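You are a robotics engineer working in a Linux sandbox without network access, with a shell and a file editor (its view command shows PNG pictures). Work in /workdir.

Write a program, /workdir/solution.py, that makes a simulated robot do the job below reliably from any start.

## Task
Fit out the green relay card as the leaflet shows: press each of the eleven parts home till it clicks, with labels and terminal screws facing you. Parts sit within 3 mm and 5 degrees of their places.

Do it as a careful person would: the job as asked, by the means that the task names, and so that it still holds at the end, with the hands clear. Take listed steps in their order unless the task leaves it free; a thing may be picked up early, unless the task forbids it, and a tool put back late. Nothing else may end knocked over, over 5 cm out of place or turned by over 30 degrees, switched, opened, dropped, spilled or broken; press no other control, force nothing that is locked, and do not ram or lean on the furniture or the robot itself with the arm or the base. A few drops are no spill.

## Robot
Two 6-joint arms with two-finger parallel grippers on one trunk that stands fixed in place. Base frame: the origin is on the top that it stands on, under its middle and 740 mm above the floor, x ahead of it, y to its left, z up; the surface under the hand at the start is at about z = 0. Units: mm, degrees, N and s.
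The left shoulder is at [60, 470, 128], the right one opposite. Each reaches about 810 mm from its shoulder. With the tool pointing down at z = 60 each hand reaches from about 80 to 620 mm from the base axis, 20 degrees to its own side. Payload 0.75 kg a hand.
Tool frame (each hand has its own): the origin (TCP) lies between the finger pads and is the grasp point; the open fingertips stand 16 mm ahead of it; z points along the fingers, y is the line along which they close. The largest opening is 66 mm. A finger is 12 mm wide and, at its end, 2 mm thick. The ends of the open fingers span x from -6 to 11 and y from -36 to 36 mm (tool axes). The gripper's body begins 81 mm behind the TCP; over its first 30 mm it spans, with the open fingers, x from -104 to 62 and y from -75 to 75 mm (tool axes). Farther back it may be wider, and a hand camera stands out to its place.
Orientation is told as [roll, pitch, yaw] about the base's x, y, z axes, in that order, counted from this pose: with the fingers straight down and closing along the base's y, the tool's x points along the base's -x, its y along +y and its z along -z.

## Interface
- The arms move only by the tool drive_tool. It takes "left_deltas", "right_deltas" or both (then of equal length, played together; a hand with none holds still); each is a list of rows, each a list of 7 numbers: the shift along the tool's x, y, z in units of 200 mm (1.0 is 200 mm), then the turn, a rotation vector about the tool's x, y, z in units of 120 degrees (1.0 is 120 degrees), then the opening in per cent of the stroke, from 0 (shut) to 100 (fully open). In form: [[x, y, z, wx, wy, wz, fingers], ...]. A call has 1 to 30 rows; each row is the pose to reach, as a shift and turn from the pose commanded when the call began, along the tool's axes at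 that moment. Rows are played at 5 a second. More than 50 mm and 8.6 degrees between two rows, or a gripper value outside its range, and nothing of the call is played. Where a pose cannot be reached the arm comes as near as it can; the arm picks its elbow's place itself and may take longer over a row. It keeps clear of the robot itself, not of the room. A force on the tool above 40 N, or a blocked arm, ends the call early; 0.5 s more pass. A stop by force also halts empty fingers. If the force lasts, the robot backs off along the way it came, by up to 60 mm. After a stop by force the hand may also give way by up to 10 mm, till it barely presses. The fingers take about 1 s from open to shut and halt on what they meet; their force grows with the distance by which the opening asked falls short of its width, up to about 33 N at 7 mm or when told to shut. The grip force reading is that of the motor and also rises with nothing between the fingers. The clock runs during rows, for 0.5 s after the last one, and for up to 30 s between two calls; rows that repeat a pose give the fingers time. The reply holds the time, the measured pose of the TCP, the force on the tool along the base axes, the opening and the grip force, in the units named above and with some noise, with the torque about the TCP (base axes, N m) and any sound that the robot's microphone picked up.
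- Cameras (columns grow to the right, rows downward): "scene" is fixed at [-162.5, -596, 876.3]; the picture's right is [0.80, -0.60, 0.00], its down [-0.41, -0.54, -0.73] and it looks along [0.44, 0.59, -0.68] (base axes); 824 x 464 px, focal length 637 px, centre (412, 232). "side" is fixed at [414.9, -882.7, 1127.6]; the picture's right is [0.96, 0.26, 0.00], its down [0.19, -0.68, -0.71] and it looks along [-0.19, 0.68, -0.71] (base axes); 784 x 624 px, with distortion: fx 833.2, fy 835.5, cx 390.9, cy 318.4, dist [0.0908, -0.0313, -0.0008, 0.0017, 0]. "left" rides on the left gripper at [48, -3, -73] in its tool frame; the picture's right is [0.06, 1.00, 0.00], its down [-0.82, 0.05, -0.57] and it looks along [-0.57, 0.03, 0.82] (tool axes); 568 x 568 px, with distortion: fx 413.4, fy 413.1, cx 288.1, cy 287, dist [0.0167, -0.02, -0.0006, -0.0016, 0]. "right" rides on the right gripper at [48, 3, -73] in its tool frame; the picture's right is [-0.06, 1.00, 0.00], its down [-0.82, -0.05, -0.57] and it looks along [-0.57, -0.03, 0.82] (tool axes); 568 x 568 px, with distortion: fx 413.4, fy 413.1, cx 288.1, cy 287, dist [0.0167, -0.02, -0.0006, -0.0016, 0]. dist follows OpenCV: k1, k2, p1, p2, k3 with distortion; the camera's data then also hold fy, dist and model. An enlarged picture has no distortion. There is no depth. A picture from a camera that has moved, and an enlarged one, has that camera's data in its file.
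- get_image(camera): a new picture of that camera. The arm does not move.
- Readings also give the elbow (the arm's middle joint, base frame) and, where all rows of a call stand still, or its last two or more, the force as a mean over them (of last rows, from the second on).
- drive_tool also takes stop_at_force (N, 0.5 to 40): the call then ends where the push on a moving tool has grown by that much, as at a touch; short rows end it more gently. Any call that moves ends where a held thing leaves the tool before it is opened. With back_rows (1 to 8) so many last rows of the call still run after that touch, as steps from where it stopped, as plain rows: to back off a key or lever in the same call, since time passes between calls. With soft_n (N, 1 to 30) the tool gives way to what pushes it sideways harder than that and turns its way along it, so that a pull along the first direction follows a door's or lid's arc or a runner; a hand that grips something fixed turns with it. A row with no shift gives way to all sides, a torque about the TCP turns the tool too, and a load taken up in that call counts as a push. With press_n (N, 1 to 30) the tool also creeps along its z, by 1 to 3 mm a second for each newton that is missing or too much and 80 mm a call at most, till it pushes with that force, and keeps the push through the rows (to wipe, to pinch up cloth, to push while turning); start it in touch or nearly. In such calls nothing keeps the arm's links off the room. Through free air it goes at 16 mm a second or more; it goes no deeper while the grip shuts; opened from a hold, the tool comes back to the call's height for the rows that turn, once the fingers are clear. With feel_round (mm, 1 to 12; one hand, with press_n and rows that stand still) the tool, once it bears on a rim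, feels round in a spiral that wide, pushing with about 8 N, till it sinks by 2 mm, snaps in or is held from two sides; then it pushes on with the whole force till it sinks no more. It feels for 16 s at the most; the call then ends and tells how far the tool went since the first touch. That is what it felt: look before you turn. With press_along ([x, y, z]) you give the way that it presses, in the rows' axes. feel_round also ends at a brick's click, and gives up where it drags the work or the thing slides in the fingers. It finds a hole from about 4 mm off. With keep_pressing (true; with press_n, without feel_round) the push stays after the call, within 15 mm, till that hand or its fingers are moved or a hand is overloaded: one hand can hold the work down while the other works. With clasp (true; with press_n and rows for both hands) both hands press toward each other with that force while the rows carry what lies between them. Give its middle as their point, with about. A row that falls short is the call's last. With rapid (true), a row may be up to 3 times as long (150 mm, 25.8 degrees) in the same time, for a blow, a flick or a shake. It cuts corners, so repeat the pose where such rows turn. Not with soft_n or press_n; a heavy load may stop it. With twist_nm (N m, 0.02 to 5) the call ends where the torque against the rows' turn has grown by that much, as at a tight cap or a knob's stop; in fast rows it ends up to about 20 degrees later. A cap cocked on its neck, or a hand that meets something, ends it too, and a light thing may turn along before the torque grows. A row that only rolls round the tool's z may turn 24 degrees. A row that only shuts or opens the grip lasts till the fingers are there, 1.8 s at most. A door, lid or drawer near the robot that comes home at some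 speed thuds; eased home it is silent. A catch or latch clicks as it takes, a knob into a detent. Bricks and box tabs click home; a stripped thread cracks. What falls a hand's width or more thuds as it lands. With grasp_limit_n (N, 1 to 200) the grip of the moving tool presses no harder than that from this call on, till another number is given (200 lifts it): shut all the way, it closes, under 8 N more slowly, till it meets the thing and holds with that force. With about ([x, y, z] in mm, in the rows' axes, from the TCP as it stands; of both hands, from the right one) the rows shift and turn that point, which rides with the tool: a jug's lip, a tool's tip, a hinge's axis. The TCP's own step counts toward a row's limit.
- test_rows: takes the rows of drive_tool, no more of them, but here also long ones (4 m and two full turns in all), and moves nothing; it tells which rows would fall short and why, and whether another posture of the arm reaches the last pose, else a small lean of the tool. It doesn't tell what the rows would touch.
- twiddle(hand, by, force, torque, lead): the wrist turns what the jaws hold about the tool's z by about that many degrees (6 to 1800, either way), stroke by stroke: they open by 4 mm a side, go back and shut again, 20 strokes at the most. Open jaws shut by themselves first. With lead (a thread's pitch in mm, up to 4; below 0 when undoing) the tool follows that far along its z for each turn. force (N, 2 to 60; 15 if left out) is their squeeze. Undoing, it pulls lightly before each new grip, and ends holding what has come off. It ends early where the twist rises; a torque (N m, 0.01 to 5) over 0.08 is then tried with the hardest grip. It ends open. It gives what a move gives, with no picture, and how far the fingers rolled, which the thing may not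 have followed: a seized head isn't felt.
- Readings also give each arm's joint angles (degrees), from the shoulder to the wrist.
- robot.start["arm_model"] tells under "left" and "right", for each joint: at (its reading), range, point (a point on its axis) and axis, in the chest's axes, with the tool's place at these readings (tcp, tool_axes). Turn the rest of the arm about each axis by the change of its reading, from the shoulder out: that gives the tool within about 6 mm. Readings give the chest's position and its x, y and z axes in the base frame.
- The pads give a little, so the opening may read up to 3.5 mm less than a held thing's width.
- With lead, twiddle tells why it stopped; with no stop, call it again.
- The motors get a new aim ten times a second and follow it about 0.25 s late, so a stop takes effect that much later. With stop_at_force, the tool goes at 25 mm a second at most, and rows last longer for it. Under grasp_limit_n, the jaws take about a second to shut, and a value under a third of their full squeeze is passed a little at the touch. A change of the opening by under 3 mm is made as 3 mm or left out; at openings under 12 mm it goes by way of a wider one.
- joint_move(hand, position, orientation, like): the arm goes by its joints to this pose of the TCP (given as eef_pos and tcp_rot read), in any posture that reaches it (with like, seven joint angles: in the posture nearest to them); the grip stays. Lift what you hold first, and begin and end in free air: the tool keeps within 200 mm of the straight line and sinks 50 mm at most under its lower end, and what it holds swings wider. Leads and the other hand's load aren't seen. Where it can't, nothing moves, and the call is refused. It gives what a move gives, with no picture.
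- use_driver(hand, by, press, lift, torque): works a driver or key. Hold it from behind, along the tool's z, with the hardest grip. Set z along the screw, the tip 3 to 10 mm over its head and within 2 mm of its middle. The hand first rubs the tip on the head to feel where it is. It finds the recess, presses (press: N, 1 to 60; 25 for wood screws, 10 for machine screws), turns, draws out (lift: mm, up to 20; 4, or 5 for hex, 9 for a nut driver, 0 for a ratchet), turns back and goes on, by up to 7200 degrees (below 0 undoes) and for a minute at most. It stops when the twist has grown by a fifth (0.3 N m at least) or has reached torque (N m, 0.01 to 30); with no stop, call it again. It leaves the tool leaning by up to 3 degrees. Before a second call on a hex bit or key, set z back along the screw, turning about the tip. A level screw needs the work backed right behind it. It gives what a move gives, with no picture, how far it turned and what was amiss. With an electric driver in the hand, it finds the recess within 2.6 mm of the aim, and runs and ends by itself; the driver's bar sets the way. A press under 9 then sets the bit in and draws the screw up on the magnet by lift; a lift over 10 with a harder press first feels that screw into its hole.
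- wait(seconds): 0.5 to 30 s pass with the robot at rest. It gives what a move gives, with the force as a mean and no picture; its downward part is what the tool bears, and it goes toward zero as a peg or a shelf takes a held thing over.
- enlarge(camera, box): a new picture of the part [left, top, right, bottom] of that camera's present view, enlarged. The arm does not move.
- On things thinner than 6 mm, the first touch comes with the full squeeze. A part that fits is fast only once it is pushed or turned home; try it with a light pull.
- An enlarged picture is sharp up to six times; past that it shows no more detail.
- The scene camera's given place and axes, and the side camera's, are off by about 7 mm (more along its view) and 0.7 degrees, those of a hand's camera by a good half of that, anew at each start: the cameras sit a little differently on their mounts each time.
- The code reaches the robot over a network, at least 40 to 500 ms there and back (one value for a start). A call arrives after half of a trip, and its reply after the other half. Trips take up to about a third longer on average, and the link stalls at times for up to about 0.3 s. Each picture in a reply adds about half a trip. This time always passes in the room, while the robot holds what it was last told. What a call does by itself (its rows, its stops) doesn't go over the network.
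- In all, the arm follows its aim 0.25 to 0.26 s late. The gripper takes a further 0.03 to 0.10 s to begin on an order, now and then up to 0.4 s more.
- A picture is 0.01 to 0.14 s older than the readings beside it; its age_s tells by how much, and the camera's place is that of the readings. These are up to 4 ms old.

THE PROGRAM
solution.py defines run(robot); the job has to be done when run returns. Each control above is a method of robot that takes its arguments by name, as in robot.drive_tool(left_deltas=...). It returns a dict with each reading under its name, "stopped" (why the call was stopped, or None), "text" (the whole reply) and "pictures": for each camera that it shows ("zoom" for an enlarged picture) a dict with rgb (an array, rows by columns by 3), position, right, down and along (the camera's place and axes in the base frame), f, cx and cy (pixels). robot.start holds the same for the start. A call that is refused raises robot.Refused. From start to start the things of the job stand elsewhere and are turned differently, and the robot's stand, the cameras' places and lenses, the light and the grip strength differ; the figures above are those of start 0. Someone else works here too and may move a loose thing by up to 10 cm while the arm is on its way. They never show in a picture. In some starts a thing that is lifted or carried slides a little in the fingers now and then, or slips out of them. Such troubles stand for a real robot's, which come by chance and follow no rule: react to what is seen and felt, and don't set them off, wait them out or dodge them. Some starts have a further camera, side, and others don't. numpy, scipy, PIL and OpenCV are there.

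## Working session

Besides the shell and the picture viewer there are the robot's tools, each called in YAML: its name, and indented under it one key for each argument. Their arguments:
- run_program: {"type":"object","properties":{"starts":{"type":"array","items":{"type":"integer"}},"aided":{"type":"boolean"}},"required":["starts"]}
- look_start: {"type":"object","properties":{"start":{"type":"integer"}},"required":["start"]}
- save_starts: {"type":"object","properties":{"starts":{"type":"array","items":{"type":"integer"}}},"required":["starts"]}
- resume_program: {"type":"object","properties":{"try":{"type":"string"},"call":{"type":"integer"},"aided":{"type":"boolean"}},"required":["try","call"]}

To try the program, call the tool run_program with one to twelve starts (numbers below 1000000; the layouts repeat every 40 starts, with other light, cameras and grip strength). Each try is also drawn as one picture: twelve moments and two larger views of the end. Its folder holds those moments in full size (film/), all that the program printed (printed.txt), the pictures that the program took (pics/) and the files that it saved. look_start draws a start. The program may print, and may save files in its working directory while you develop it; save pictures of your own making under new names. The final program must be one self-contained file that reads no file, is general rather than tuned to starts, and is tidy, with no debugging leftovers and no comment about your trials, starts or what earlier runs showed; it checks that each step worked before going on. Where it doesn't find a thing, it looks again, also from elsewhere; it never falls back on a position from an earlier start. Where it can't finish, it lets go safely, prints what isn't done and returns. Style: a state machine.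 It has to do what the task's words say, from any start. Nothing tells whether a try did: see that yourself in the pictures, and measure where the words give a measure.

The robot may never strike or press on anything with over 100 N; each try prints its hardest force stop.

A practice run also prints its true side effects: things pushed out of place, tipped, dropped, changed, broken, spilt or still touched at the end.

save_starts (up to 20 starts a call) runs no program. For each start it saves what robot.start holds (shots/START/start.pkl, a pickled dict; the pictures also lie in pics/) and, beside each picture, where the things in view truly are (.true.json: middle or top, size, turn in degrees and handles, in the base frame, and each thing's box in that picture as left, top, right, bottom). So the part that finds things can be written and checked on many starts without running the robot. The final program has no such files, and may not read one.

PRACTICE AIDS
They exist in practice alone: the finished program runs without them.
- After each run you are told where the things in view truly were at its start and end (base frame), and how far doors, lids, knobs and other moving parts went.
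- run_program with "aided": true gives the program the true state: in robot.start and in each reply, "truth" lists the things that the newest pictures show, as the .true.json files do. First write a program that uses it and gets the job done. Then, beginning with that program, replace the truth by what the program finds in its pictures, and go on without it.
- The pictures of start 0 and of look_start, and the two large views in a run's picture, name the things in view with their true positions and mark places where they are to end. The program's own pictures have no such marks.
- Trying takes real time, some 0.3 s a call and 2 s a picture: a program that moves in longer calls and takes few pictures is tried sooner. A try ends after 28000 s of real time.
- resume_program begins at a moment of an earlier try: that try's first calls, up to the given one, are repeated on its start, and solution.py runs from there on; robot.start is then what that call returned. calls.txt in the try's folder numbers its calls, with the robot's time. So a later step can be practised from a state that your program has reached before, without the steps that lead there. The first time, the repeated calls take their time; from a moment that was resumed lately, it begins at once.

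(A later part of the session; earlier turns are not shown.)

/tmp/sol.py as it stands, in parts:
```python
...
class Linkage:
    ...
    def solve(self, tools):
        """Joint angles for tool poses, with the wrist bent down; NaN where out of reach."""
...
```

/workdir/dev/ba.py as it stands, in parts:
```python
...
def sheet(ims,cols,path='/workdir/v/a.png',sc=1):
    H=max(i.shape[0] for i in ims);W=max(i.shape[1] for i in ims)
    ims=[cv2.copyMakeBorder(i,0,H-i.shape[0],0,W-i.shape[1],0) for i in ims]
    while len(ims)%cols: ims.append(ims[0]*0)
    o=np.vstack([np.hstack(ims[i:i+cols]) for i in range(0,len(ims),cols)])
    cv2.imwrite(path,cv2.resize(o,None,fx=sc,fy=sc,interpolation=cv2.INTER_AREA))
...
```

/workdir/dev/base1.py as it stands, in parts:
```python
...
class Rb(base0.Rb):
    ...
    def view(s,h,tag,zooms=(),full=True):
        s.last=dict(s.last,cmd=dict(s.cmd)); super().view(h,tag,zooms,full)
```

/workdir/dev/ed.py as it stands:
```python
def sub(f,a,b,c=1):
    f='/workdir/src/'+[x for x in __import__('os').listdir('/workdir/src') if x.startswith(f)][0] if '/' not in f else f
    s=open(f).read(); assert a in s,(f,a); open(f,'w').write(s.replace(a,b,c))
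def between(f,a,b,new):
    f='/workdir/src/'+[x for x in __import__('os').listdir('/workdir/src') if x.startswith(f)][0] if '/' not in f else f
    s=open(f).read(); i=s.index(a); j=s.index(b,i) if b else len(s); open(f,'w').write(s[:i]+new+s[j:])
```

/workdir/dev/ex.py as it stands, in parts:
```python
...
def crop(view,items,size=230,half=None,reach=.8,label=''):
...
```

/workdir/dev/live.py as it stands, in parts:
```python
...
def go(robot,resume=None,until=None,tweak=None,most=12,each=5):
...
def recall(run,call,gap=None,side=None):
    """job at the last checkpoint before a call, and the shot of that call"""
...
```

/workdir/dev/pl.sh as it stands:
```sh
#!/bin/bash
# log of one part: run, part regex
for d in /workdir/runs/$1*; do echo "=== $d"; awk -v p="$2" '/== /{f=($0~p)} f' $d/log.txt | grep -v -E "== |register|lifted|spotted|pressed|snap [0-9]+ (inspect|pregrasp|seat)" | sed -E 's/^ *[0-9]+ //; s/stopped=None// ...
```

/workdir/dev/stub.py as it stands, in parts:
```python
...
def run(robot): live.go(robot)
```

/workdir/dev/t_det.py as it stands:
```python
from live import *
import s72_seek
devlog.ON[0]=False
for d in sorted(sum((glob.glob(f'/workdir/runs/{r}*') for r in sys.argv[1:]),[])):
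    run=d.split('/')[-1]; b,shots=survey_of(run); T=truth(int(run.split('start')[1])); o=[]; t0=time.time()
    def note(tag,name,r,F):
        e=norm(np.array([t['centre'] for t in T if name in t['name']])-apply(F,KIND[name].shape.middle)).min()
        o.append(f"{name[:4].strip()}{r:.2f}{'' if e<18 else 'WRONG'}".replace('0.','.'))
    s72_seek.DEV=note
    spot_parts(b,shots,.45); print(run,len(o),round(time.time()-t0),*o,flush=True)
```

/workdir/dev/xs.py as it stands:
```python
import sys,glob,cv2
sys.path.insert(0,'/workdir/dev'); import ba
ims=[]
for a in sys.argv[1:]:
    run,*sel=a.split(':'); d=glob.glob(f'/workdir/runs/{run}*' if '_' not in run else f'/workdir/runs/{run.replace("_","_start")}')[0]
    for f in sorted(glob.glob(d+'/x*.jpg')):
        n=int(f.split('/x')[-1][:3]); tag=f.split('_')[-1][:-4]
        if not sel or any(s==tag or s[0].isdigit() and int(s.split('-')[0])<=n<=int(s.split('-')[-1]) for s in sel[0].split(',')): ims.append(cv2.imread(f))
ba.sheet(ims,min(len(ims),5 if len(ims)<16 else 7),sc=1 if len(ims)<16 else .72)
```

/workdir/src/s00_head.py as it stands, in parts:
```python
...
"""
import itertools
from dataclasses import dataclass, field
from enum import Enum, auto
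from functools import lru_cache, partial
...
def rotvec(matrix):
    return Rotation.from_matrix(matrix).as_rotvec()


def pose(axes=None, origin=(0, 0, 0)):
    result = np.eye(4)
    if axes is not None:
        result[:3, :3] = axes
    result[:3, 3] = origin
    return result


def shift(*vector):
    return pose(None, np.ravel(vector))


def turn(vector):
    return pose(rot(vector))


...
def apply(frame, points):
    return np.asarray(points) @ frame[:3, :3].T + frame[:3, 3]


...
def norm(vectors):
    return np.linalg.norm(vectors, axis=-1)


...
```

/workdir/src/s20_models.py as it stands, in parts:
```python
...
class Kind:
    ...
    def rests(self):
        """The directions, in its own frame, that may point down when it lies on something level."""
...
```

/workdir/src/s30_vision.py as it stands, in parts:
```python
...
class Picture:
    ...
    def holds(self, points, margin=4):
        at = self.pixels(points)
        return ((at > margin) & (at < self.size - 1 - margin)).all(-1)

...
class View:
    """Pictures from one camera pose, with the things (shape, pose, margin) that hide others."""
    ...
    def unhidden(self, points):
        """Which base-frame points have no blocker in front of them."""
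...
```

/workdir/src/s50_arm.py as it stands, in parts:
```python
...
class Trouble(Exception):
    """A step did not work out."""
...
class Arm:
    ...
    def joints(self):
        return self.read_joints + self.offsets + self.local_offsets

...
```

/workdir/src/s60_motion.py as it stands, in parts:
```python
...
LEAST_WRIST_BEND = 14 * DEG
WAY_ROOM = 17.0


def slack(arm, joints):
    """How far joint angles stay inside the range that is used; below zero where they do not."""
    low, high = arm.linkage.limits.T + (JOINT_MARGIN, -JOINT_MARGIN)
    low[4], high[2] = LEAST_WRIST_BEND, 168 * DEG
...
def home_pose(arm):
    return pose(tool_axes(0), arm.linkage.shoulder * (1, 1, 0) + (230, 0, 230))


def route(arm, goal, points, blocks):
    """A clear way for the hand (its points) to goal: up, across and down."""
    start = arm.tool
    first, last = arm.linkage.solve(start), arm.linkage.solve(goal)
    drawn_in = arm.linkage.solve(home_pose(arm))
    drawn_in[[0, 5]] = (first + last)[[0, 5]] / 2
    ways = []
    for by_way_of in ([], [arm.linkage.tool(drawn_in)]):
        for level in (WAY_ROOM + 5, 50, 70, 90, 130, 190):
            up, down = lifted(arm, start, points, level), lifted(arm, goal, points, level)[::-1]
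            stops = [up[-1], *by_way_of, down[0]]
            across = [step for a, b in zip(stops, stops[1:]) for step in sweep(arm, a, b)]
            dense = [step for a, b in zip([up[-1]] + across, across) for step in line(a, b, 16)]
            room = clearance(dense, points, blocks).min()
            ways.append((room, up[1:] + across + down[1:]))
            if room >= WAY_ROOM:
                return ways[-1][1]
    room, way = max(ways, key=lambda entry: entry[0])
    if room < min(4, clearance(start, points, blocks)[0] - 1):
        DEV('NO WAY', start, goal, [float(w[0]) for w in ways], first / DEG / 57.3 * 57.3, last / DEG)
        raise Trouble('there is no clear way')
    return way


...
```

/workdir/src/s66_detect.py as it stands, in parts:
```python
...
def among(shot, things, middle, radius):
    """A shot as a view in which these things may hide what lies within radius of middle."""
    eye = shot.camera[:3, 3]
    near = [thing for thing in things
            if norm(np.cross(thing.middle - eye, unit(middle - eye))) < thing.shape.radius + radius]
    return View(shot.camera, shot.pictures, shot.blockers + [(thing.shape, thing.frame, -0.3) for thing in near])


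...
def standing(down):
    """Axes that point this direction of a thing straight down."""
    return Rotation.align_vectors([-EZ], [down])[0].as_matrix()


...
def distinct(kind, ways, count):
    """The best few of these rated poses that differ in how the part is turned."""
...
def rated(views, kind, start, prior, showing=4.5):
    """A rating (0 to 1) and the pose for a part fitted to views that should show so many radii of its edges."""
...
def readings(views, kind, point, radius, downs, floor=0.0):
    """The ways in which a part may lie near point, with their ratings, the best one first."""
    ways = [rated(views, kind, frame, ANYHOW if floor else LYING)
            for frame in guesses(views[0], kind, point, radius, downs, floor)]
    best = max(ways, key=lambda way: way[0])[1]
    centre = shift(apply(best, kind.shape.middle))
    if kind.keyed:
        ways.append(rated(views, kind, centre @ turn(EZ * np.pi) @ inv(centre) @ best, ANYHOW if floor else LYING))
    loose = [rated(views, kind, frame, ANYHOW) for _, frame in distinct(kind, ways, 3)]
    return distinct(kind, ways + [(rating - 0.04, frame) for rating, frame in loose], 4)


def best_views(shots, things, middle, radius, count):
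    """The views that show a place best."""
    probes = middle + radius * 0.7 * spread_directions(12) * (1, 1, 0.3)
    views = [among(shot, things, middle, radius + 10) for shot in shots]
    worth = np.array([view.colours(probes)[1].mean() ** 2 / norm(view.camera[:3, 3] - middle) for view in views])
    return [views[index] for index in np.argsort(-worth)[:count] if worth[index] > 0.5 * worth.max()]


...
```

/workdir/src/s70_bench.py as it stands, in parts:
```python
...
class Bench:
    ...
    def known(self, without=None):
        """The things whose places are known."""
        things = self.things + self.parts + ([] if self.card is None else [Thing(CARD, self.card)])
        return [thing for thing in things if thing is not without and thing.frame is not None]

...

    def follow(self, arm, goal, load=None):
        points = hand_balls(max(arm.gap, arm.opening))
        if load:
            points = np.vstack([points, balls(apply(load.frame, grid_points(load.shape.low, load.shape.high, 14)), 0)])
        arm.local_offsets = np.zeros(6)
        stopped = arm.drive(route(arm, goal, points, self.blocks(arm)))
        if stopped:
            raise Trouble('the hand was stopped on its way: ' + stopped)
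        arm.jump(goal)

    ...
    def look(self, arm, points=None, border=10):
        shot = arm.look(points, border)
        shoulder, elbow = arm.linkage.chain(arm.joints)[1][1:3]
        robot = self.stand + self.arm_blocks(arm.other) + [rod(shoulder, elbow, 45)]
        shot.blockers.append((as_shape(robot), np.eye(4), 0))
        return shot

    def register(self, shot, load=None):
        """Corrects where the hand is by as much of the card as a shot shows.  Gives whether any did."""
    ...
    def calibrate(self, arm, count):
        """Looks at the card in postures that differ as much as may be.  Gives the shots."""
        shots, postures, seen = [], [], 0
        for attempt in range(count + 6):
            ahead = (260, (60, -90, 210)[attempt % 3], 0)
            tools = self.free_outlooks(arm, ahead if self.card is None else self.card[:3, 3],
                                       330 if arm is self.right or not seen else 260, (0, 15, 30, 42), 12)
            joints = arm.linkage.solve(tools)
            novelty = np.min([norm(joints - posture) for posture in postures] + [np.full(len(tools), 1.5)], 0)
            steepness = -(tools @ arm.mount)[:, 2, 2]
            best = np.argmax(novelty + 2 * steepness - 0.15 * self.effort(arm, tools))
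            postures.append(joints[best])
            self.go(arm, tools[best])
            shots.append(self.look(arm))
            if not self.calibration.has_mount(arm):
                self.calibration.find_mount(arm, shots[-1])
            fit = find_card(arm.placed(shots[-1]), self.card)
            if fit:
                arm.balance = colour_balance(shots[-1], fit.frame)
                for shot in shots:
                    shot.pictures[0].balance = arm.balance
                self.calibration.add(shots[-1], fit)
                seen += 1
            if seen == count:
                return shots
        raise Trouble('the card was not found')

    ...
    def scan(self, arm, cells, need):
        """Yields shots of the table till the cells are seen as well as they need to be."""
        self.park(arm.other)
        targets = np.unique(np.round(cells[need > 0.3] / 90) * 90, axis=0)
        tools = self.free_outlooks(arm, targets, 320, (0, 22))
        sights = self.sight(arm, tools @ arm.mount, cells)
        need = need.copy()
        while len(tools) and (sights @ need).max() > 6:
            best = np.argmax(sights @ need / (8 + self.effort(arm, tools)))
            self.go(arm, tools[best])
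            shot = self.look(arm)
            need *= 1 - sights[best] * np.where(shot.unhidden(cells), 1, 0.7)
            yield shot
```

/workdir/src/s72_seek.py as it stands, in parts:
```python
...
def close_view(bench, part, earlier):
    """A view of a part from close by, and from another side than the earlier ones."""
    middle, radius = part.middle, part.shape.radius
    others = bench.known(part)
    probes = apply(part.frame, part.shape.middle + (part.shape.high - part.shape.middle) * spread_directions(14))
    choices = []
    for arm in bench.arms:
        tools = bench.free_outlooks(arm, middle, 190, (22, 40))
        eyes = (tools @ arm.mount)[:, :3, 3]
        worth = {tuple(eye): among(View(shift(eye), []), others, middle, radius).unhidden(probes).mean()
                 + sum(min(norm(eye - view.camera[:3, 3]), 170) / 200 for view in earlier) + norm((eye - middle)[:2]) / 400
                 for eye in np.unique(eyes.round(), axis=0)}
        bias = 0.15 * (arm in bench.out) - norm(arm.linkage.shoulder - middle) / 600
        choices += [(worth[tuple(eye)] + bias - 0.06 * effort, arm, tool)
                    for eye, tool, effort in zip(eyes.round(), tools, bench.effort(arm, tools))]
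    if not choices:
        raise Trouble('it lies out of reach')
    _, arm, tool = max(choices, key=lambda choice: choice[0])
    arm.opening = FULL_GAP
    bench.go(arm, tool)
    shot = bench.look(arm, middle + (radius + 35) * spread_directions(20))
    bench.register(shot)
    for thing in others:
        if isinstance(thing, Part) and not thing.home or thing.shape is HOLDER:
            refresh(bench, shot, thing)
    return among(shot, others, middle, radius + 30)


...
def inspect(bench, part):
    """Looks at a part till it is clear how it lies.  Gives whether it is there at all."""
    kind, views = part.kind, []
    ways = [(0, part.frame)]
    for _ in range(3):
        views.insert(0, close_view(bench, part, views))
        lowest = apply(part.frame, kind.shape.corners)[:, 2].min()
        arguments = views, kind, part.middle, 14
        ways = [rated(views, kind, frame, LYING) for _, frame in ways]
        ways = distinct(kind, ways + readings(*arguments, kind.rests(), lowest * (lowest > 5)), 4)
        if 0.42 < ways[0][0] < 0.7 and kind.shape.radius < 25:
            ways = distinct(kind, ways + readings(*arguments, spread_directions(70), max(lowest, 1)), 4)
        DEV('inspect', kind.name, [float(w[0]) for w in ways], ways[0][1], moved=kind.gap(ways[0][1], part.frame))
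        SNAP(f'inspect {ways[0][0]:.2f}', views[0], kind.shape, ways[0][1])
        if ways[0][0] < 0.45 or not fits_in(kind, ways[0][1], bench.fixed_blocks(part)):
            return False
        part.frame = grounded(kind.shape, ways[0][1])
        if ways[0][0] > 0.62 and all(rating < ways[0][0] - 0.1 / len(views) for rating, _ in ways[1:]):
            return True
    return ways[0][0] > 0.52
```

```bash
cd /workdir/dev; cat > _e.py <<'E'
from ed import *
sub('s00','import itertools\n','import itertools\nfrom contextlib import suppress\n')
sub('s60','''WAY_ROOM = 17.0
''','''WAY_ROOM = 17.0


class NoWay(Trouble):
    """No clear way leads to a pose."""
''')
sub('s60','''    drawn_in = arm.linkage.solve(home_pose(arm))
    drawn_in[[0, 5]] = (first + last)[[0, 5]] / 2
    ways = []
    for by_way_of in ([], [arm.linkage.tool(drawn_in)]):
''','''    home = arm.linkage.solve(home_pose(arm))
    drawn_in = [arm.linkage.tool(np.r_[joints[0], home[1:5], joints[5]]) for joints in (first, (first + last) / 2, last)]
    ways = []
    for by_way_of in ([], drawn_in[1:2], drawn_in[::2]):
''')
sub('s60','''        raise Trouble('there is no clear way')''','''        raise NoWay('there is no clear way')''')
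sub('s70','''    def follow(self''','''    def go_to_best(self, arm, tools, worth):
        """Takes a hand to the worthiest of these poses to which there is a way.  Gives its index."""
        for index in np.argsort(-worth)[:30]:
            with suppress(NoWay):
                self.go(arm, tools[index])
                return index
        raise Trouble('there is no place to look from')

    def follow(self''')
sub('s70','''            best = np.argmax(novelty + 2 * steepness - 0.15 * self.effort(arm, tools))
            postures.append(joints[best])
            self.go(arm, tools[best])
''','''            best = self.go_to_best(arm, tools, novelty + 2 * steepness - 0.15 * self.effort(arm, tools))
            postures.append(joints[best])
''')
sub('s70','''            best = np.argmax(sights @ need / (8 + self.effort(arm, tools)))
            self.go(arm, tools[best])
            shot = self.look(arm)
            need *= 1 - sights[best] * np.where(shot.unhidden(cells), 1, 0.7)
''','''            worth = sights @ need / (8 + self.effort(arm, tools))
            best = self.go_to_best(arm, tools, worth)
            shot = self.look(arm)
            need *= 1 - sights[best] * np.where(shot.unhidden(cells), 1, 0.7)
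            sights[worth >= worth[best]] = 0
''')
sub('s72','''        eyes = (tools @ arm.mount)[:, :3, 3]
        worth = {tuple(eye): among(View(shift(eye), []), others, middle, radius).unhidden(probes).mean()
                 + sum(min(norm(eye - view.camera[:3, 3]), 170) / 200 for view in earlier) + norm((eye - middle)[:2]) / 400
                 for eye in np.unique(eyes.round(), axis=0)}
        bias = 0.15 * (arm in bench.out) - norm(arm.linkage.shoulder - middle) / 600
        choices += [(worth[tuple(eye)] + bias - 0.06 * effort, arm, tool)
                    for eye, tool, effort in zip(eyes.round(), tools, bench.effort(arm, tools))]
    if not choices:
        raise Trouble('it lies out of reach')
    _, arm, tool = max(choices, key=lambda choice: choice[0])
    arm.opening = FULL_GAP
    bench.go(arm, tool)
''','''        eyes, which = np.unique((tools @ arm.mount)[:, :3, 3].round(), axis=0, return_inverse=True)
        worth = np.array([among(View(shift(eye), []), others, middle, radius).unhidden(probes).mean()
                          + sum(min(norm(eye - view.camera[:3, 3]), 170) / 200 for view in earlier)
                          + norm((eye - middle)[:2]) / 400 for eye in eyes])
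        bias = 0.15 * (arm in bench.out) - norm(arm.linkage.shoulder - middle) / 600
        choices.append((arm, tools, worth[which.ravel()] + bias - 0.06 * bench.effort(arm, tools)))
    arm, tools, worth = max(choices, key=lambda choice: choice[2].max(initial=-np.inf))
    arm.opening = FULL_GAP
    bench.go_to_best(arm, tools, worth)
''')
E
python _e.py; python t_route.py survey 200; python t_route.py close 200; python - <<'E'
import subprocess,resource,time
t=time.time(); subprocess.run(['python','t_det.py','036_start142']); print(resource.getrusage(resource.RUSAGE_CHILDREN).ru_maxrss/1024,'MB',time.time()-t)
E
cd ..; cat dev/tr.sh; bash dev/tr.sh 037_start177 6 1 | cut -c1-230; grep -n "force" runs/037_start177/calls.txt | head -3 | cut -c1-250
```

```text
left 1477 0 200 2.6860456466674805
right 1144 0 200 2.2306013107299805
left 2335 0 200 5.297548294067383
right 1700 0 200 4.568330526351929
036_start142 11 67 proc.71 time.69 rela.75 rela.74 rela.57 gree.69 oran.54 red.62 beig.66 grey.78 fuse.75
233.359375 MB 67.61548614501953
#!/bin/bash
# context before each trouble: run, lines before
for d in /workdir/runs/$1*; do echo "=== $d"; grep -v -E "snap [0-9]+ |== (CHOOSE|SEARCH|ENTER|PRESS |RELEASE|VERIFY|RECOVER|SET_DOWN|BACK|INSP|PICK|CARRY)|lifted|register q=0.00" $d/log.txt | sed -E 's/^ *[0-9]+ //; s/stopped=None//; s/trim=\[[^]]*\] //; s/support=[0-9.]+//; s/terminal block/t/; s/the hand was stopped//' | grep -B${2:-5} -A${3:-0} -E "TROUBLE|Traceback" | cut -c1-135; done
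=== /workdir/runs/037_start177
#250 pregrasp 0.75 [0.3 -0.6 -0.1 | 0.1 0.5 -0.1]
#252    line up [0.44 -0.36 0.58] force=[-0.40 1.00 1.10]
#253 down [0.69 -0.30 -0.59] further=0 force=[-0.40 0.60 1.90]
#254 shut 34.80 33.00 [0.71 -0.53 0.47] width=35.50
#256   SOUND heard: thud
#256 STOP []
#258 TROUBLE  on its way: stopped in row 10 (left hand): the held thing left the tool; the commanded pose is now the measured one
#262 spotted relay 0.74 [151.1 268.9 16.7 | -103.4 -39.1 -103.1]
--
#439    ways 4 first=0.84
#439 in hand 0.84 slip=[-1.0 -0.0 0.3 | 0.3 1.6 0.3] gap=19.10
#440 set down [0.70 -0.73 -1.77] force=[-0.90 -6.1 13.5]
#447 inspect green t [0.85 0.64 0.64 0.56] [79.3 -203.3 7.9 | 27.7 -109.2 -112.7] moved=[5.7 0.80]
#447 move left 3.03 False [0.0 16.0 21.4 | 90.7 -90.7 52.4] 34.32 [339.6 356.7 -0.9 | 2.3 -64.0 -164.1]
#453 pregrasp 0.95 [0.4 -0.3 1.1 | -1.8 -1.2 0.2]
#454 TROUBLE the hand may not go where it would take it
#458 inspect green t [0.89 0.66 0.55 0.51] [79.6 -203.4 7.7 | 29.0 -111.2 -110.5] moved=[0.28 0.04]
```

```bash
cd /workdir; grep -B6 -A5 "stopped=[^N]" runs/037_start177/log.txt | cut -c1-200 | tail -16; cat dev/ins.sh; bash dev/ins.sh 037_start181 "processor" | cut -c1-150 | head -70
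```

```text
1713 #302    line up [0.29 1.00 0.29] force=[3.1 -4.5 -1.30]
1716 #303 enter [-0.9 -0.1 2.0 | -0.1 0.2 0.0] force=[-0.70 1.50 1.70]
1723 #304 rocked [0.1 -0.2 0.0 | 0.1 0.1 -0.2] force=[0.10 0.00 12.3] gap=26.80
1723 #304 == PRESS relay
1727 #305   SOUND heard: snap
1727 #305 STOP []
1731 #307    press 20.00 [0.09 0.29 -1.21] force=[2.5 -3.5 -0.80] gap=26.80 stopped=stopped in row 6 (left hand): the force on the tool passed its limit at 42 N (the readings are from after the stop);
1731 #307 pressed True [0.4 -0.1 -1.2 | 0.2 -0.7 -0.1]
1731 #307 == RELEASE relay
1739 #310 == VERIFY relay
1743 #312 register q=0.90 support=663.41 tool=[0.2 -0.3 -0.1 | 0.1 0.1 0.0]
1744 #312 seat 0.79 [-0.0 -0.1 -0.2 | -0.1 0.2 -0.0]
#!/bin/bash
# insertion lines: run, part regex
bash /workdir/dev/pl.sh $1 "$2" | grep -E "===|move .*True|enter|rocked|press |SOUND|TROUBLE" | sed -E 's/gap=.*//; s/move ([lr])[a-z]* [0-9.]* True (\[[^]]*\]) .*/MOVE \1 \2/; s/SOUND heard: //; s/ \| [^]]*\]/]/2; s/the hand was stopped//; s/; the commanded.*//' | awk '/===|MOVE|enter|TROUBLE/{printf "\n%s",$0;next} {$1=""; gsub(/ \| [^]]*\]/,"]"); sub(/ F\[.*/,""); printf "%s",$0}' | sed -E 's/rocked/r/g; s/press /p/g; s/\.0 \[/[/g'

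=== /workdir/runs/037_start181
#86 MOVE l [-10.0 -3.5 33.3 | 127.3 127.3 0.0]
#103 enter [1.2 -0.3 7.1 | 0.1 -0.3 0.1] F[-1.4 0.7 12.9] r [-0.3 -0.0 6.5] r [2.5 -0.5 6.6]
#110 enter [0.1 1.0 7.0 | 0.1 -0.2 0.1] F[1.1 0.0 13.2] r [0.6 0.1 6.8] r [1.3 -1.3 6.5]
#118 enter [-0.4 -0.3 6.5 | 0.1 -0.4 -0.2] F[-0.2 1.2 12.4] r [1.8 -2.0 6.3] r [-4.5 5.6 5.2]
#125 enter [0.9 0.7 6.8 | 0.0 -0.2 -0.1] F[-0.7 0.6 12.6] r [4.6 -1.5 6.5] r [-2.5 6.0 6.0]
#133 enter [0.5 -1.8 6.5 | 0.0 -0.1 0.0] F[-0.3 2.0 9.3] r [-0.6 -0.4 6.5] r [1.6 -2.8 6.6]
#136 TROUBLE it does not go into its socket
#146 MOVE l [-10.0 2.0 33.5 | -124.7 124.7 5.4]
#162 enter [0.2 -0.0 4.3 | -0.0 0.2 0.1] F[0.3 0.1 1.4] r [0.3 -0.1 0.9] snap p14[-0.0 0.0 -1.4]
```

```bash
cd /workdir; grep -E "spotted proc|inspect proc|snap|in hand|pregrasp|move" runs/037_start181/log.txt | head -28 | cut -c1-150 | grep -v "  snap"; cd dev; python xs.py 037_start181:1-12
```

```text
 999 #72 spotted processor module 0.74 [313.0 246.4 -2.8 | -0.7 -0.2 -54.9]
1084 #78 inspect processor module [0.57 0.53 0.47 0.41] [301.0 259.8 -0.7 | 1.3 -0.9 124.7] moved=[17.7 3.1]
1100 #82 inspect processor module [0.54 0.53 0.45 0.41] [300.7 261.2 0.0 | -0.2 -0.7 125.3] moved=[1.70 0.02]
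1115 #86 inspect processor module [0.58 0.54 0.50 0.48] [300.5 261.1 -0.0 | 0.0 -0.0 125.3] moved=[0.21 0.01]
1116 #86 move left 0.47 True [-10.0 -3.5 33.3 | 127.3 127.3 0.0] 38.00 [250.9 20.7 16.0 | -0.0 0.0 -89.6]
1130 #91 pregrasp 0.67 [-1.5 0.4 -0.9 | -0.1 0.1 -0.0]
1155 #101 in hand 0.69 slip=[0.3 -0.0 -0.0 | 0.1 0.6 -0.0] gap=22.80
1178 #108 in hand 0.69 slip=[0.2 -0.1 -0.1 | 0.3 0.6 -0.4] gap=22.80
1198 #115 in hand 0.68 slip=[0.0 0.0 0.0 | -0.0 0.5 -0.1] gap=22.80
1219 #123 in hand 0.70 slip=[0.1 0.0 -0.2 | -0.1 0.4 0.0] gap=22.80
1241 #130 in hand 0.71 slip=[0.1 -0.2 -0.0 | 0.5 0.5 0.1] gap=22.80
1277 #146 inspect processor module [0.82 0.56 0.50 0.48] [96.8 -30.4 -1.6 | -0.0 -0.4 106.1] moved=[21.4 3.1]
1278 #146 move left 0.57 True [-10.0 2.0 33.5 | -124.7 124.7 5.4] 38.00 [250.9 20.7 16.0 | -0.0 0.0 -89.6]
1288 #150 pregrasp 0.83 [1.1 -1.3 1.0 | -0.1 0.3 0.0]
1315 #160 in hand 0.85 slip=[-0.3 0.1 -1.0 | -0.2 -0.3 0.1] gap=22.80
1331 #164   SOUND heard: snapTraceback (most recent call last):
  File "/workdir/dev/xs.py", line 5, in <module>
    run,*sel=a.split(':'); d=glob.glob(f'/workdir/runs/{run}*' if '_' not in run else f'/workdir/runs/{run.replace("_","_start")}')[0]
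                             ~~~~~~~~~~~~~~~~~~~~~~~~~~~~~~~~~~~~~~~~~~~~~~~~~~~~~~~~~~~~~~~~~~~~~~~~~~~~~~~~~~~~~~~~~~~~~~~~~~~~~~^^^
IndexError: list index out of range
```

View /workdir/v/a.png

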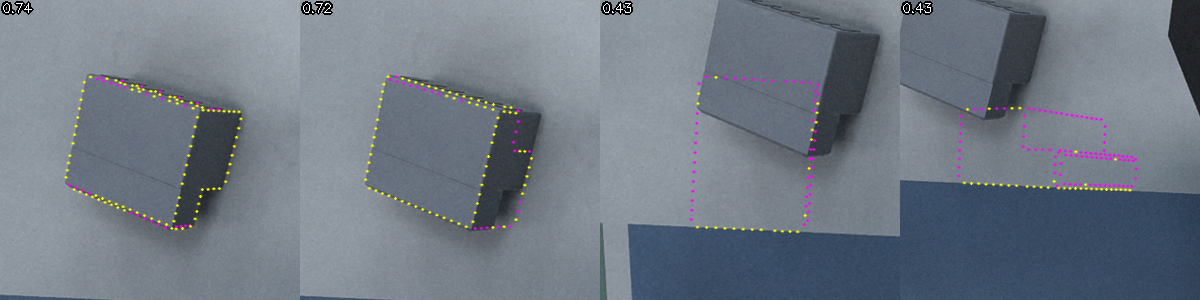

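```bash
cd /workdir/dev; python xs.py 037_181:1-4; cp ../v/a.png ../v/b.png; cat t_i.py; python t_i.py 037_start181 78
```

```text
from live import *
devlog.ON[0]=False
run,call=sys.argv[1],int(sys.argv[2])
job,s=recall(run,call); p=job.part; k=p.kind
v=among(s,job.bench.known(p),p.middle,k.shape.radius+30)
W=readings([v],k,p.middle,14,k.rests(),0); print(p.middle,[(round(r,2),apply(F,k.shape.middle)) for r,F in W])
ba.sheet([crop(v,[(k.shape,F)],300,label=f'{r:.2f}') for r,F in W],4,sc=1)
[313.01 246.52   8.17] [(np.float64(0.71), array([309.69, 244.8 ,   9.42])), (np.float64(0.47), array([309.19, 247.48,   9.19])), (np.float64(0.43), array([307.26, 245.08,  15.72])), (np.float64(0.4), array([310.  , 242.51,   6.22]))]
```

View /workdir/v/b.png

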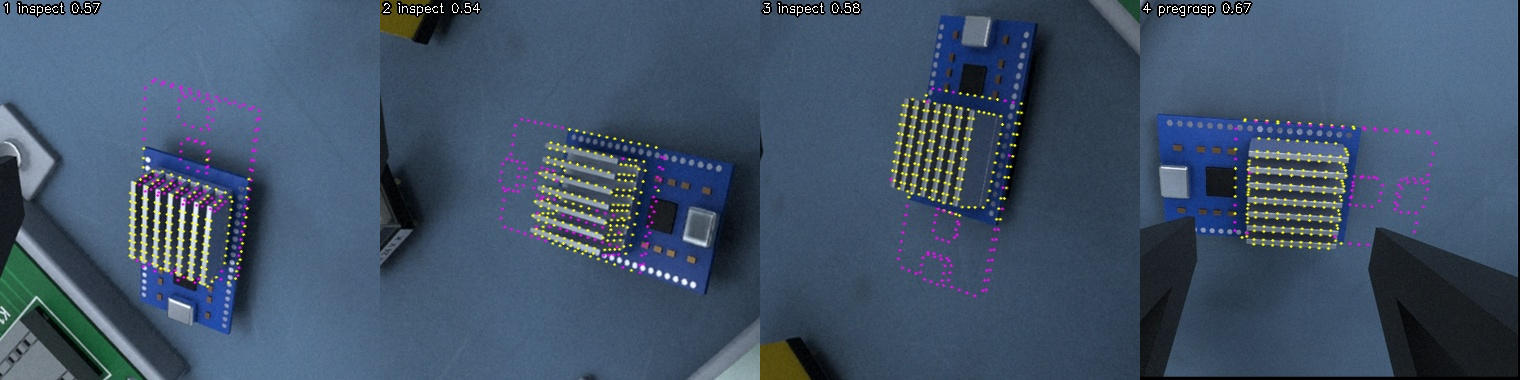

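```bash
cd /workdir/dev; cat > t_i.py <<'E'
from live import *
devlog.ON[0]=False
run=sys.argv[1]; tiles=[]
for call in map(int,sys.argv[2:]):
    job,s=recall(run,call); p=job.part; k=p.kind; job.bench.register(s)
    v=among(s,job.bench.known(p),p.middle,k.shape.radius+30); t0=time.time()
    W=readings([v],k,p.middle,14,k.rests(),0); print(call,round(time.time()-t0,1),p.middle,*[f'{r:.2f} {apply(F,k.shape.middle)} {rotvec(F[:3,:3])/DEG}' for r,F in W],sep='\n   ')
    tiles+=[crop(v,[(k.shape,F)],300,label=f'{r:.2f}') for r,F in W]
ba.sheet(tiles,4,sc=1)
E
python t_i.py 037_start181 78 82; sed -n 1,202p ../src/s20_models.py
```

```text
78
   1.9
   [313.01 246.52   8.17]
   0.57 [301.17 259.55  10.33] [  1.35  -0.86 124.72]
   0.53 [310.81 245.61  13.72] [  5.3    1.71 -53.05]
   0.47 [311.56 245.74   8.45] [ -84.05 -155.93    1.21]
   0.41 [310.63 241.88  15.66] [-58.68  26.21 -48.68]
82
   1.8
   [313.01 246.52   8.17]
   0.56 [313.5  247.11   9.54] [ -3.52   2.69 -55.55]
   0.44 [338.41 228.17  28.43] [-91.67  47.89  95.14]
   0.43 [315.97 240.32  19.66] [-59.58  29.87 -46.47]
   0.38 [315.14 245.64  12.96] [ -0.84   2.11 125.04]
from s10_shape import *


# ---------------------------------------------------------------- the card and its parts

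ONTO_FRONT = turn(EX * np.pi / 2)
BOARD_TOP = 16.0
SOCKETS_X = (-87, -29, 29, 87)
PITCH = 5.08
HEADERS = {'orange': (-85, 3), 'green': (-20, 4), 'grey': (65, 6)}


def card_shape():
    top = BOARD_TOP
    solids = [box(0, 0, 240, 170, 14.4, top, 'board'), box(0, 0, 250, 180, 0, 14.4, 'frame', 2.3),
              box(-62, -3, 46, 26, top, 28, 'black', bevels=(0, 1.4)),
              box(55, -13.5, 44, 10.1, top, 24.05, 'white'), box(55, 7.5, 30, 10.1, top, 24.05, 'white'),
              box(-5, -14.5, 22, 6.8, top, 18.7, 'black', 0.3)]
    lines = []
    for side in (-1, 1):
        solids += [box(136 * side, 0, 22, 24, 0, 4, 'frame', 1.0),
                   box(137 * side, 0, 9, 9, 4, 7, 'frame', drawn=False)]
    for x in SOCKETS_X:
        solids.append(box(x, 55, 40.05, 32.05, 18.5, 26.05, 'socket'))
        lines += loop(rectangle(x, 54.95, 44.4, 36.45, top + 0.08), 0.7)
    for colour, (x, poles) in HEADERS.items():
        solids += [box(x, -61.5, 5 * poles + 5, 13.05, top, 27.05, colour),
                   box(x, -56.15, 5 * poles + 5, 2.35, 27.05, 33, colour)]
    solids += [box(9 * i - 29.1, -37.45, 1.55, 3.2, top, 16.9, 'beige') for i in range(14)]
    solids += [cylinder(x, y, 4.1, top, 25, 'blue') for x, y in ((-12, 12), (2, 12))]
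    return Shape(solids, lines)


def plug_base():
    """The black base and the pins that the relays and the timer share."""
    return [box(0, 0, 36, 28, 5.9, 11.7, 'black', 0.6)] + [
        box(x, y, 2, 2, 0, 5.9, 'beige', drawn=False) for x in (-12.5, -5.5, 1.5, 13) for y in (-9, 9)]


def relay_shape():
    top, foot = rectangle(0, 0, 34.75, 26.75, 41.7), rectangle(0, 0, 34.75, 26.75, 11.7)
    return Shape(plug_base() + [
        box(0, 0, 35.5, 27.5, 11.7, 41.9, 'glass', drawn=False),
        patch(rectangle(-4, 0, 24.15, 20.2, 0), 42, 'white'),
        patch(rectangle(-11, -5.3, 5.25, 4, 0), 42.03, 'black'),
        patch(rectangle(-7.05, 4.45, 1.9, 9.3, 0), 42.03, 'black'),
        patch(rectangle(0, 8.4, 33.3, 5.2, 0), 14.05, 'white').moved(ONTO_FRONT),
        box(0, 0, 32, 24, 36, 37, 'inner', drawn=False), cylinder(12.6, 7, 2.1, 40, 41.45, 'lamp'),
        cylinder(7.05, 0, 7.7, 16.45, 31, 'copper'), box(7, 0, 17, 17, 31, 32.5, 'grey', drawn=False),
        box(7, 0, 17, 17, 11.7, 16.45, 'grey', drawn=False),
    ], loop(top, 0.9) + [(a, b, 0.9) for a, b in zip(top, foot)])


def timer_shape():
    return Shape(plug_base() + [
        box(0, 0, 35.5, 27.45, 11.7, 46, 'yellow', 1.2), cylinder(6, 0, 10.1, 46, 46.05, 'white', 24),
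        cylinder(6, 0, 6.55, 46, 47.4, 'black', 16),
        cylinder(-12.05, 6, 1.65, 46, 46.85, 'lamp'), cylinder(-12.05, -6, 1.65, 46, 46.85, 'red')])


def processor_shape():
    return Shape([
        box(0, 0, 52, 32, 8, 9.6, 'blue'), box(-10, 0, 24, 24, 9.6, 12.5, 'steel'),
        box(10, 0, 7.9, 7.9, 9.6, 10.5, 'black'), box(22.25, 0, 7.5, 8.75, 9.6, 12.8, 'steel', 0.8),
        box(0, -10.5, 38, 4, 0, 8, 'black', drawn=False), box(0, 10.5, 24, 4, 0, 8, 'black', drawn=False),
    ] + [box(-10, 3.79 * k, 24, 1.4, 12.5, 22, 'steel') for k in range(-3, 4)])


def terminal_shape(colour):
    poles = HEADERS[colour][1]
    places = PITCH * (np.arange(poles) - (poles - 1) / 2)
    return Shape([box(0, 0, PITCH * poles, 15, 8.1, 24.15, colour, 0.4),
                  box(0, 4, PITCH * poles, 7, 0, 8.1, colour, bevels=(0.8, 0))]
                 + [patch(rectangle(x, 1.25, 3.3, 5.5, 0), 24.15, 'black') for x in places]
                 + [cylinder(x, 17.3, 1.95, 7.5, 7.55, 'steel').moved(ONTO_FRONT) for x in places])


def fuse_shape(colour):
    blade = [(-2.75, 6.7), (-2.75, 1.05), (-1.7, 0), (1.7, 0), (2.75, 1.05), (2.75, 6.7)]
    return Shape([box(0, 0, 4.25, 18.45, 6.7, 17.6, colour, 0.4), box(0, 0, 5.2, 19, 17.6, 19.3, colour, 0.4)]
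                 + [Solid([[(x, y + middle, z) for y, z in blade] for x in (-0.4, 0.4)], 'steel')
                    for middle in (-4.7, 4.7)])


def cover_shape():
    top, foot = rectangle(0, 0, 52.5, 32.3, 30.7), rectangle(0, 0, 52.5, 32.3, 0.5)
    return Shape([box(0, 0, 53.1, 32.9, 0, 31, 'glass', drawn=False)],
                 loop(top, 0.9) + loop(foot, 0.9) + [(a, b, 0.9) for a, b in zip(top, foot)])


CARD = card_shape()
HOLDER = Shape([box(0, 0, 48, 200, 0, 13, 'black')])
TRAY = Shape([box(0, 0, 104, 84, 0, 2.5, 'red', drawn=False)] + [box(x, 0, 3, 90, 1, 30, 'red') for x in (-53.5, 53.5)]
             + [box(0, y, 110, 3, 1, 30, 'red') for y in (-43.5, 43.5)])
LEAFLET_SLOPE = turn(-EY * 60 * DEG)
LEAFLET = Shape([box(153, 0, 306, 420, -70, 0, 'white')])
WALL = Shape([box(100, 0, 200, 2000, 0, 1500, 'white')])


@dataclass(eq=False)
class Thing:
    shape: Shape
    frame: np.ndarray

    @property
    def middle(self):
        return apply(self.frame, self.shape.middle)


@dataclass(eq=False)
class Hold:
    """Two opposite faces of a box on a part, by which the fingers may take it."""
    axis: int
    middle: np.ndarray
    half: np.ndarray
    cost: float

    @property
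    def width(self):
        return 2 * self.half[self.axis]


def holds(x, y, width, depth, low, high, /, **costs):
    return [Hold('xyz'.index(axis), np.array([x, y, (low + high) / 2]), np.array([width, depth, high - low]) / 2, cost)
            for axis, cost in costs.items()]


@dataclass(eq=False)
class Kind:
    """A kind of part and how it sits on the card."""
    name: str
    shape: Shape
    colour: str        # the colour by which it stands out, if any
    seats: list        # where its origin lies when it is home
    travel: float      # how far it goes from meeting its socket till it is home
    force: float       # about how hard it has to be pressed
    crown: tuple       # the point of its top that lies over its pins
    holds: list
    keyed: bool = True
    lead: tuple = (0, 0, 0)   # how far beside its socket it comes down, to keep off a wall
    stage: tuple = (0, 0, 0)  # how far beside its socket it shows well in the fingers
    mouth: float = 3.0        # how far it has sunk once it is surely in

    def __post_init__(self):
        self.hull = ConvexHull(self.shape.corners)
        self.twins = [np.eye(4)] if self.keyed else [np.eye(4), turn(EZ * np.pi)]

    def rests(self):
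        """The directions, in its own frame, that may point down when it lies on something level."""
        normals, heights = self.hull.equations[:, :3], -(self.hull.equations @ np.r_[self.shape.middle, 1])
        feet = self.shape.middle + normals * heights[:, None]
        steady = (feet @ normals.T + self.hull.equations[:, 3]).max(1) < 0.15
        steady &= self.shape.opaque.any() | (normals[:, 2] < 0.9)
        rests = [-EZ]
        for normal in normals[steady][np.argsort(heights[steady])]:
            if all(normal @ twin[:3, :3] @ rest < np.cos(14 * DEG) for rest in rests for twin in self.twins):
                rests.append(normal)
        return rests

    def gap(self, first, second):
        """Distance and angle between two of its poses."""
        middle = shift(self.shape.middle)
        return min((apart(first @ twin @ middle, second @ middle) for twin in self.twins), key=lambda pair: pair[1])


def fuse_kind(colour, x):
    return Kind(colour + ' fuse', fuse_shape(colour), colour, [(x, -3, 21.3)], 6.7, 8, (0, 0, 19.3),
                holds(0, 0, 4.6, 18.6, 6.7, 17, x=0.8, y=0) + holds(0, 0, 4.6, 14, 0, 19.3, z=3),
                keyed=False, stage=(0, -26, 0), mouth=0.3)


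def terminal_kind(colour):
    x, poles = HEADERS[colour]
    return Kind(colour + ' terminal block', terminal_shape(colour), None if colour == 'grey' else colour,
                [(x, -65.5, 18.7)], 8.3, 18, (0, 4, 24.1),
                holds(0, 0, PITCH * poles, 15, 8.35, 24.1, x=0, y=0.2) + holds(0, 4, PITCH * poles, 7, 0, 24.1, z=1),
                lead=(0, -2.5, 0))


KINDS = [  # in the leaflet's order
    Kind('processor module', processor_shape(), 'blue', [(55, -3, 16)], 8, 18, (-2, 0, 22),
         holds(-10, 0, 24, 24.1, 9.6, 22, x=0.3, y=0) + holds(0, 0, 52, 32, 2, 16, y=3)),
    fuse_kind('red', -75),
    fuse_kind('beige', -49),
    Kind('fuse cover', cover_shape(), None, [(-62, -3, 16)], 12, 14, (0, 0, 31),
         holds(0, 0, 53.1, 33, 5, 31, x=1, y=0), keyed=False, mouth=5),
    Kind('relay', relay_shape(), None, [(SOCKETS_X[k], 55, 20) for k in (0, 1, 3)], 6, 24, (0, 0, 42),
         holds(0, 0, 35.5, 27.5, 12, 42, x=0.2, y=0)),
    Kind('timer module', timer_shape(), 'yellow', [(SOCKETS_X[2], 55, 20)], 6, 24, (-7, 0, 46),
         holds(0, 0, 35.5, 27.5, 12, 46, x=0.2, y=0)),
    terminal_kind('grey'),
    terminal_kind('green'),
    terminal_kind('orange'),
]


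@dataclass(eq=False)
class Part(Thing):
    """One of the eleven.  Its frame is None while it is not known where it is."""
    kind: Kind = None
    seat: tuple = None
    home: bool = False
```

View /workdir/v/a.png

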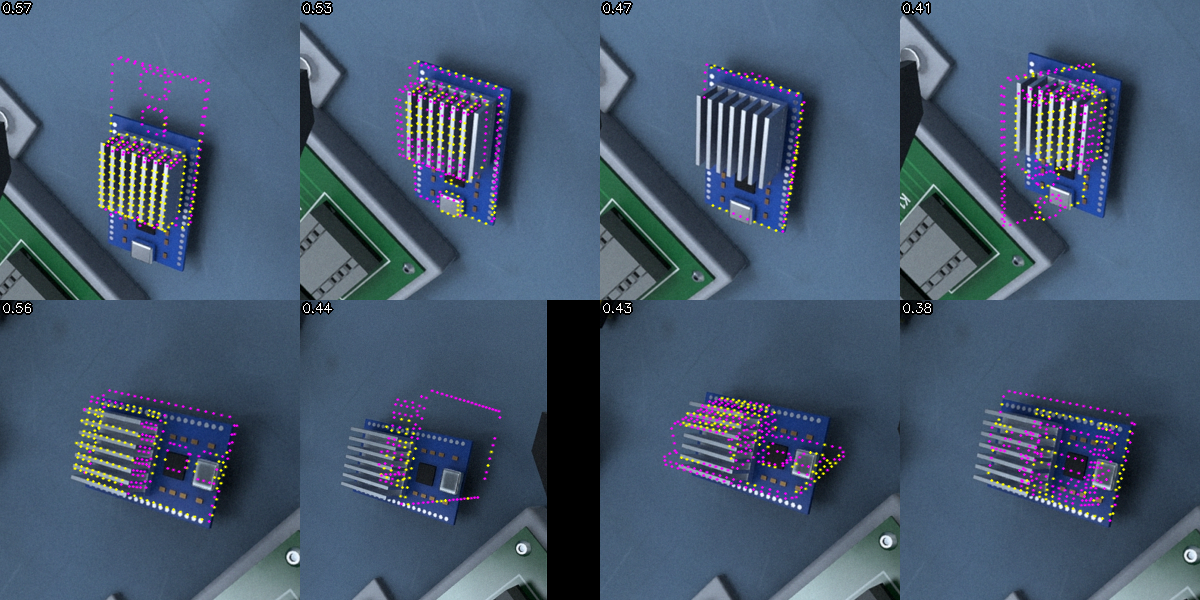

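```bash
cd /workdir/dev; cat > _e.py <<'E'
from ed import *
sub('s66','''    best = max(ways, key=lambda way: way[0])[1]
    centre = shift(apply(best, kind.shape.middle))
    if kind.keyed:
        ways.append(rated(views, kind, centre @ turn(EZ * np.pi) @ inv(centre) @ best, ANYHOW if floor else LYING))
''','')
sub('s66','''def best_views(''','''def second_thoughts(views, kind, ways):
    """These ways, and those that the best may have been mistaken for: end for end, or off by a fin or a pole."""
    rating, best = ways[0]
    pivots = [shift(point) for point in apply(best, [kind.shape.middle, kind.holds[0].middle])]
    others = [pivot @ turn(EZ * np.pi) @ inv(pivot) @ best for pivot in pivots if kind.keyed]
    if rating < 0.75:
        for _, frame in ways[:2]:
            others += [settled(kind, frame) @ shift(4 * step) for step in (EX, -EX, EY, -EY)]
    return distinct(kind, ways + [rated(views, kind, frame, LYING) for frame in others], 4)


def settled(kind, frame):
    """A pose tipped onto the side that it nearly lies on."""
    down = min((frame[:3, :3] @ twin[:3, :3] @ rest for rest in kind.rests() for twin in kind.twins), key=lambda way: way[2])
    middle = shift(apply(frame, kind.shape.middle))
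    return middle @ pose(standing(down)) @ inv(middle) @ frame


def best_views(''')
sub('s72','''        DEV('inspect', kind.name''','''        ways = second_thoughts(views, kind, ways)
        DEV('inspect', kind.name''')
E
python _e.py; sed -i 's/W=readings(\[v\],k,p.middle,14,k.rests(),0);/W=second_thoughts([v],k,readings([v],k,p.middle,14,k.rests(),0));/' t_i.py; python t_i.py 037_start181 78 82 86; python t_i.py 036_start142 400; cd ..; grep -h "inspect [a-z]" runs/03[4-7]*/log.txt | grep -v snap | sed -E 's/.*inspect ([a-z ]*) \[([0-9.]+).*/\1 \2/' | python -c "
import sys,collections
D=collections.defaultdict(list)
for l in sys.stdin:
    n,v=l.rsplit(' ',1); D[n].append(float(v))
for n,v in D.items(): v.sort(); print(n,len(v),v[:8],v[len(v)//2])"
```

```text
78
   2.8
   [313.01 246.52   8.17]
   0.71 [311.93 244.13  10.07] [  0.03  -0.02 -54.65]
   0.57 [301.17 259.55  10.33] [  1.35  -0.86 124.72]
   0.47 [311.56 245.74   8.45] [ -84.05 -155.93    1.21]
   0.41 [310.63 241.88  15.66] [-58.68  26.21 -48.68]
82
   2.7
   [313.01 246.52   8.17]
   0.74 [311.62 245.22  10.19] [  0.01  -0.02 -54.53]
   0.50 [335.37 224.15  32.23] [-90.45  47.41  99.8 ]
   0.47 [301.1  264.83   8.34] [  0.29   5.35 125.16]
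   0.43 [315.97 240.32  19.66] [-59.58  29.87 -46.47]
86
   2.5
   [313.01 246.52   8.17]
   0.89 [312.47 245.18  10.28] [ -0.14   0.26 -54.57]
   0.59 [312.45 245.18   5.98] [-159.68   82.47    0.18]
   0.58 [311.69 244.65   5.97] [ -81.79 -158.16    5.02]
   0.55 [304.03 263.63  10.23] [  0.14   0.3  125.36]
400
   1.3
   [  98.75 -200.59    8.11]
   0.74 [  88.8  -197.48    6.66] [ 58.72 -82.98 -83.48]
   0.72 [  88.58 -198.44    5.51] [75.09 54.33 55.74]
   0.43 [ 103.86 -206.91    7.77] [42.44 -3.41 -8.85]
   0.43 [ 111.72 -169.76   14.63] [ 73.55  63.62 -63.2 ]
processor module 21 [0.54, 0.57, 0.58, 0.68, 0.73, 0.76, 0.76, 0.78] 0.8
red fuse 45 [0.1, 0.12, 0.51, 0.62, 0.72, 0.73, 0.76, 0.77] 0.87
beige fuse 35 [0.72, 0.72, 0.79, 0.81, 0.82, 0.82, 0.83, 0.83] 0.9
fuse cover 34 [0.23, 0.66, 0.68, 0.68, 0.69, 0.69, 0.7, 0.7] 0.75
relay 57 [0.66, 0.67, 0.69, 0.69, 0.7, 0.71, 0.72, 0.72] 0.77
timer module 18 [0.78, 0.79, 0.81, 0.81, 0.82, 0.82, 0.83, 0.83] 0.84
grey terminal block 27 [0.41, 0.46, 0.66, 0.7, 0.71, 0.71, 0.72, 0.78] 0.87
green terminal block 50 [0.61, 0.66, 0.72, 0.73, 0.76, 0.76, 0.76, 0.79] 0.84
orange terminal block 37 [0.05, 0.27, 0.5, 0.52, 0.53, 0.53, 0.53, 0.58] 0.86
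```

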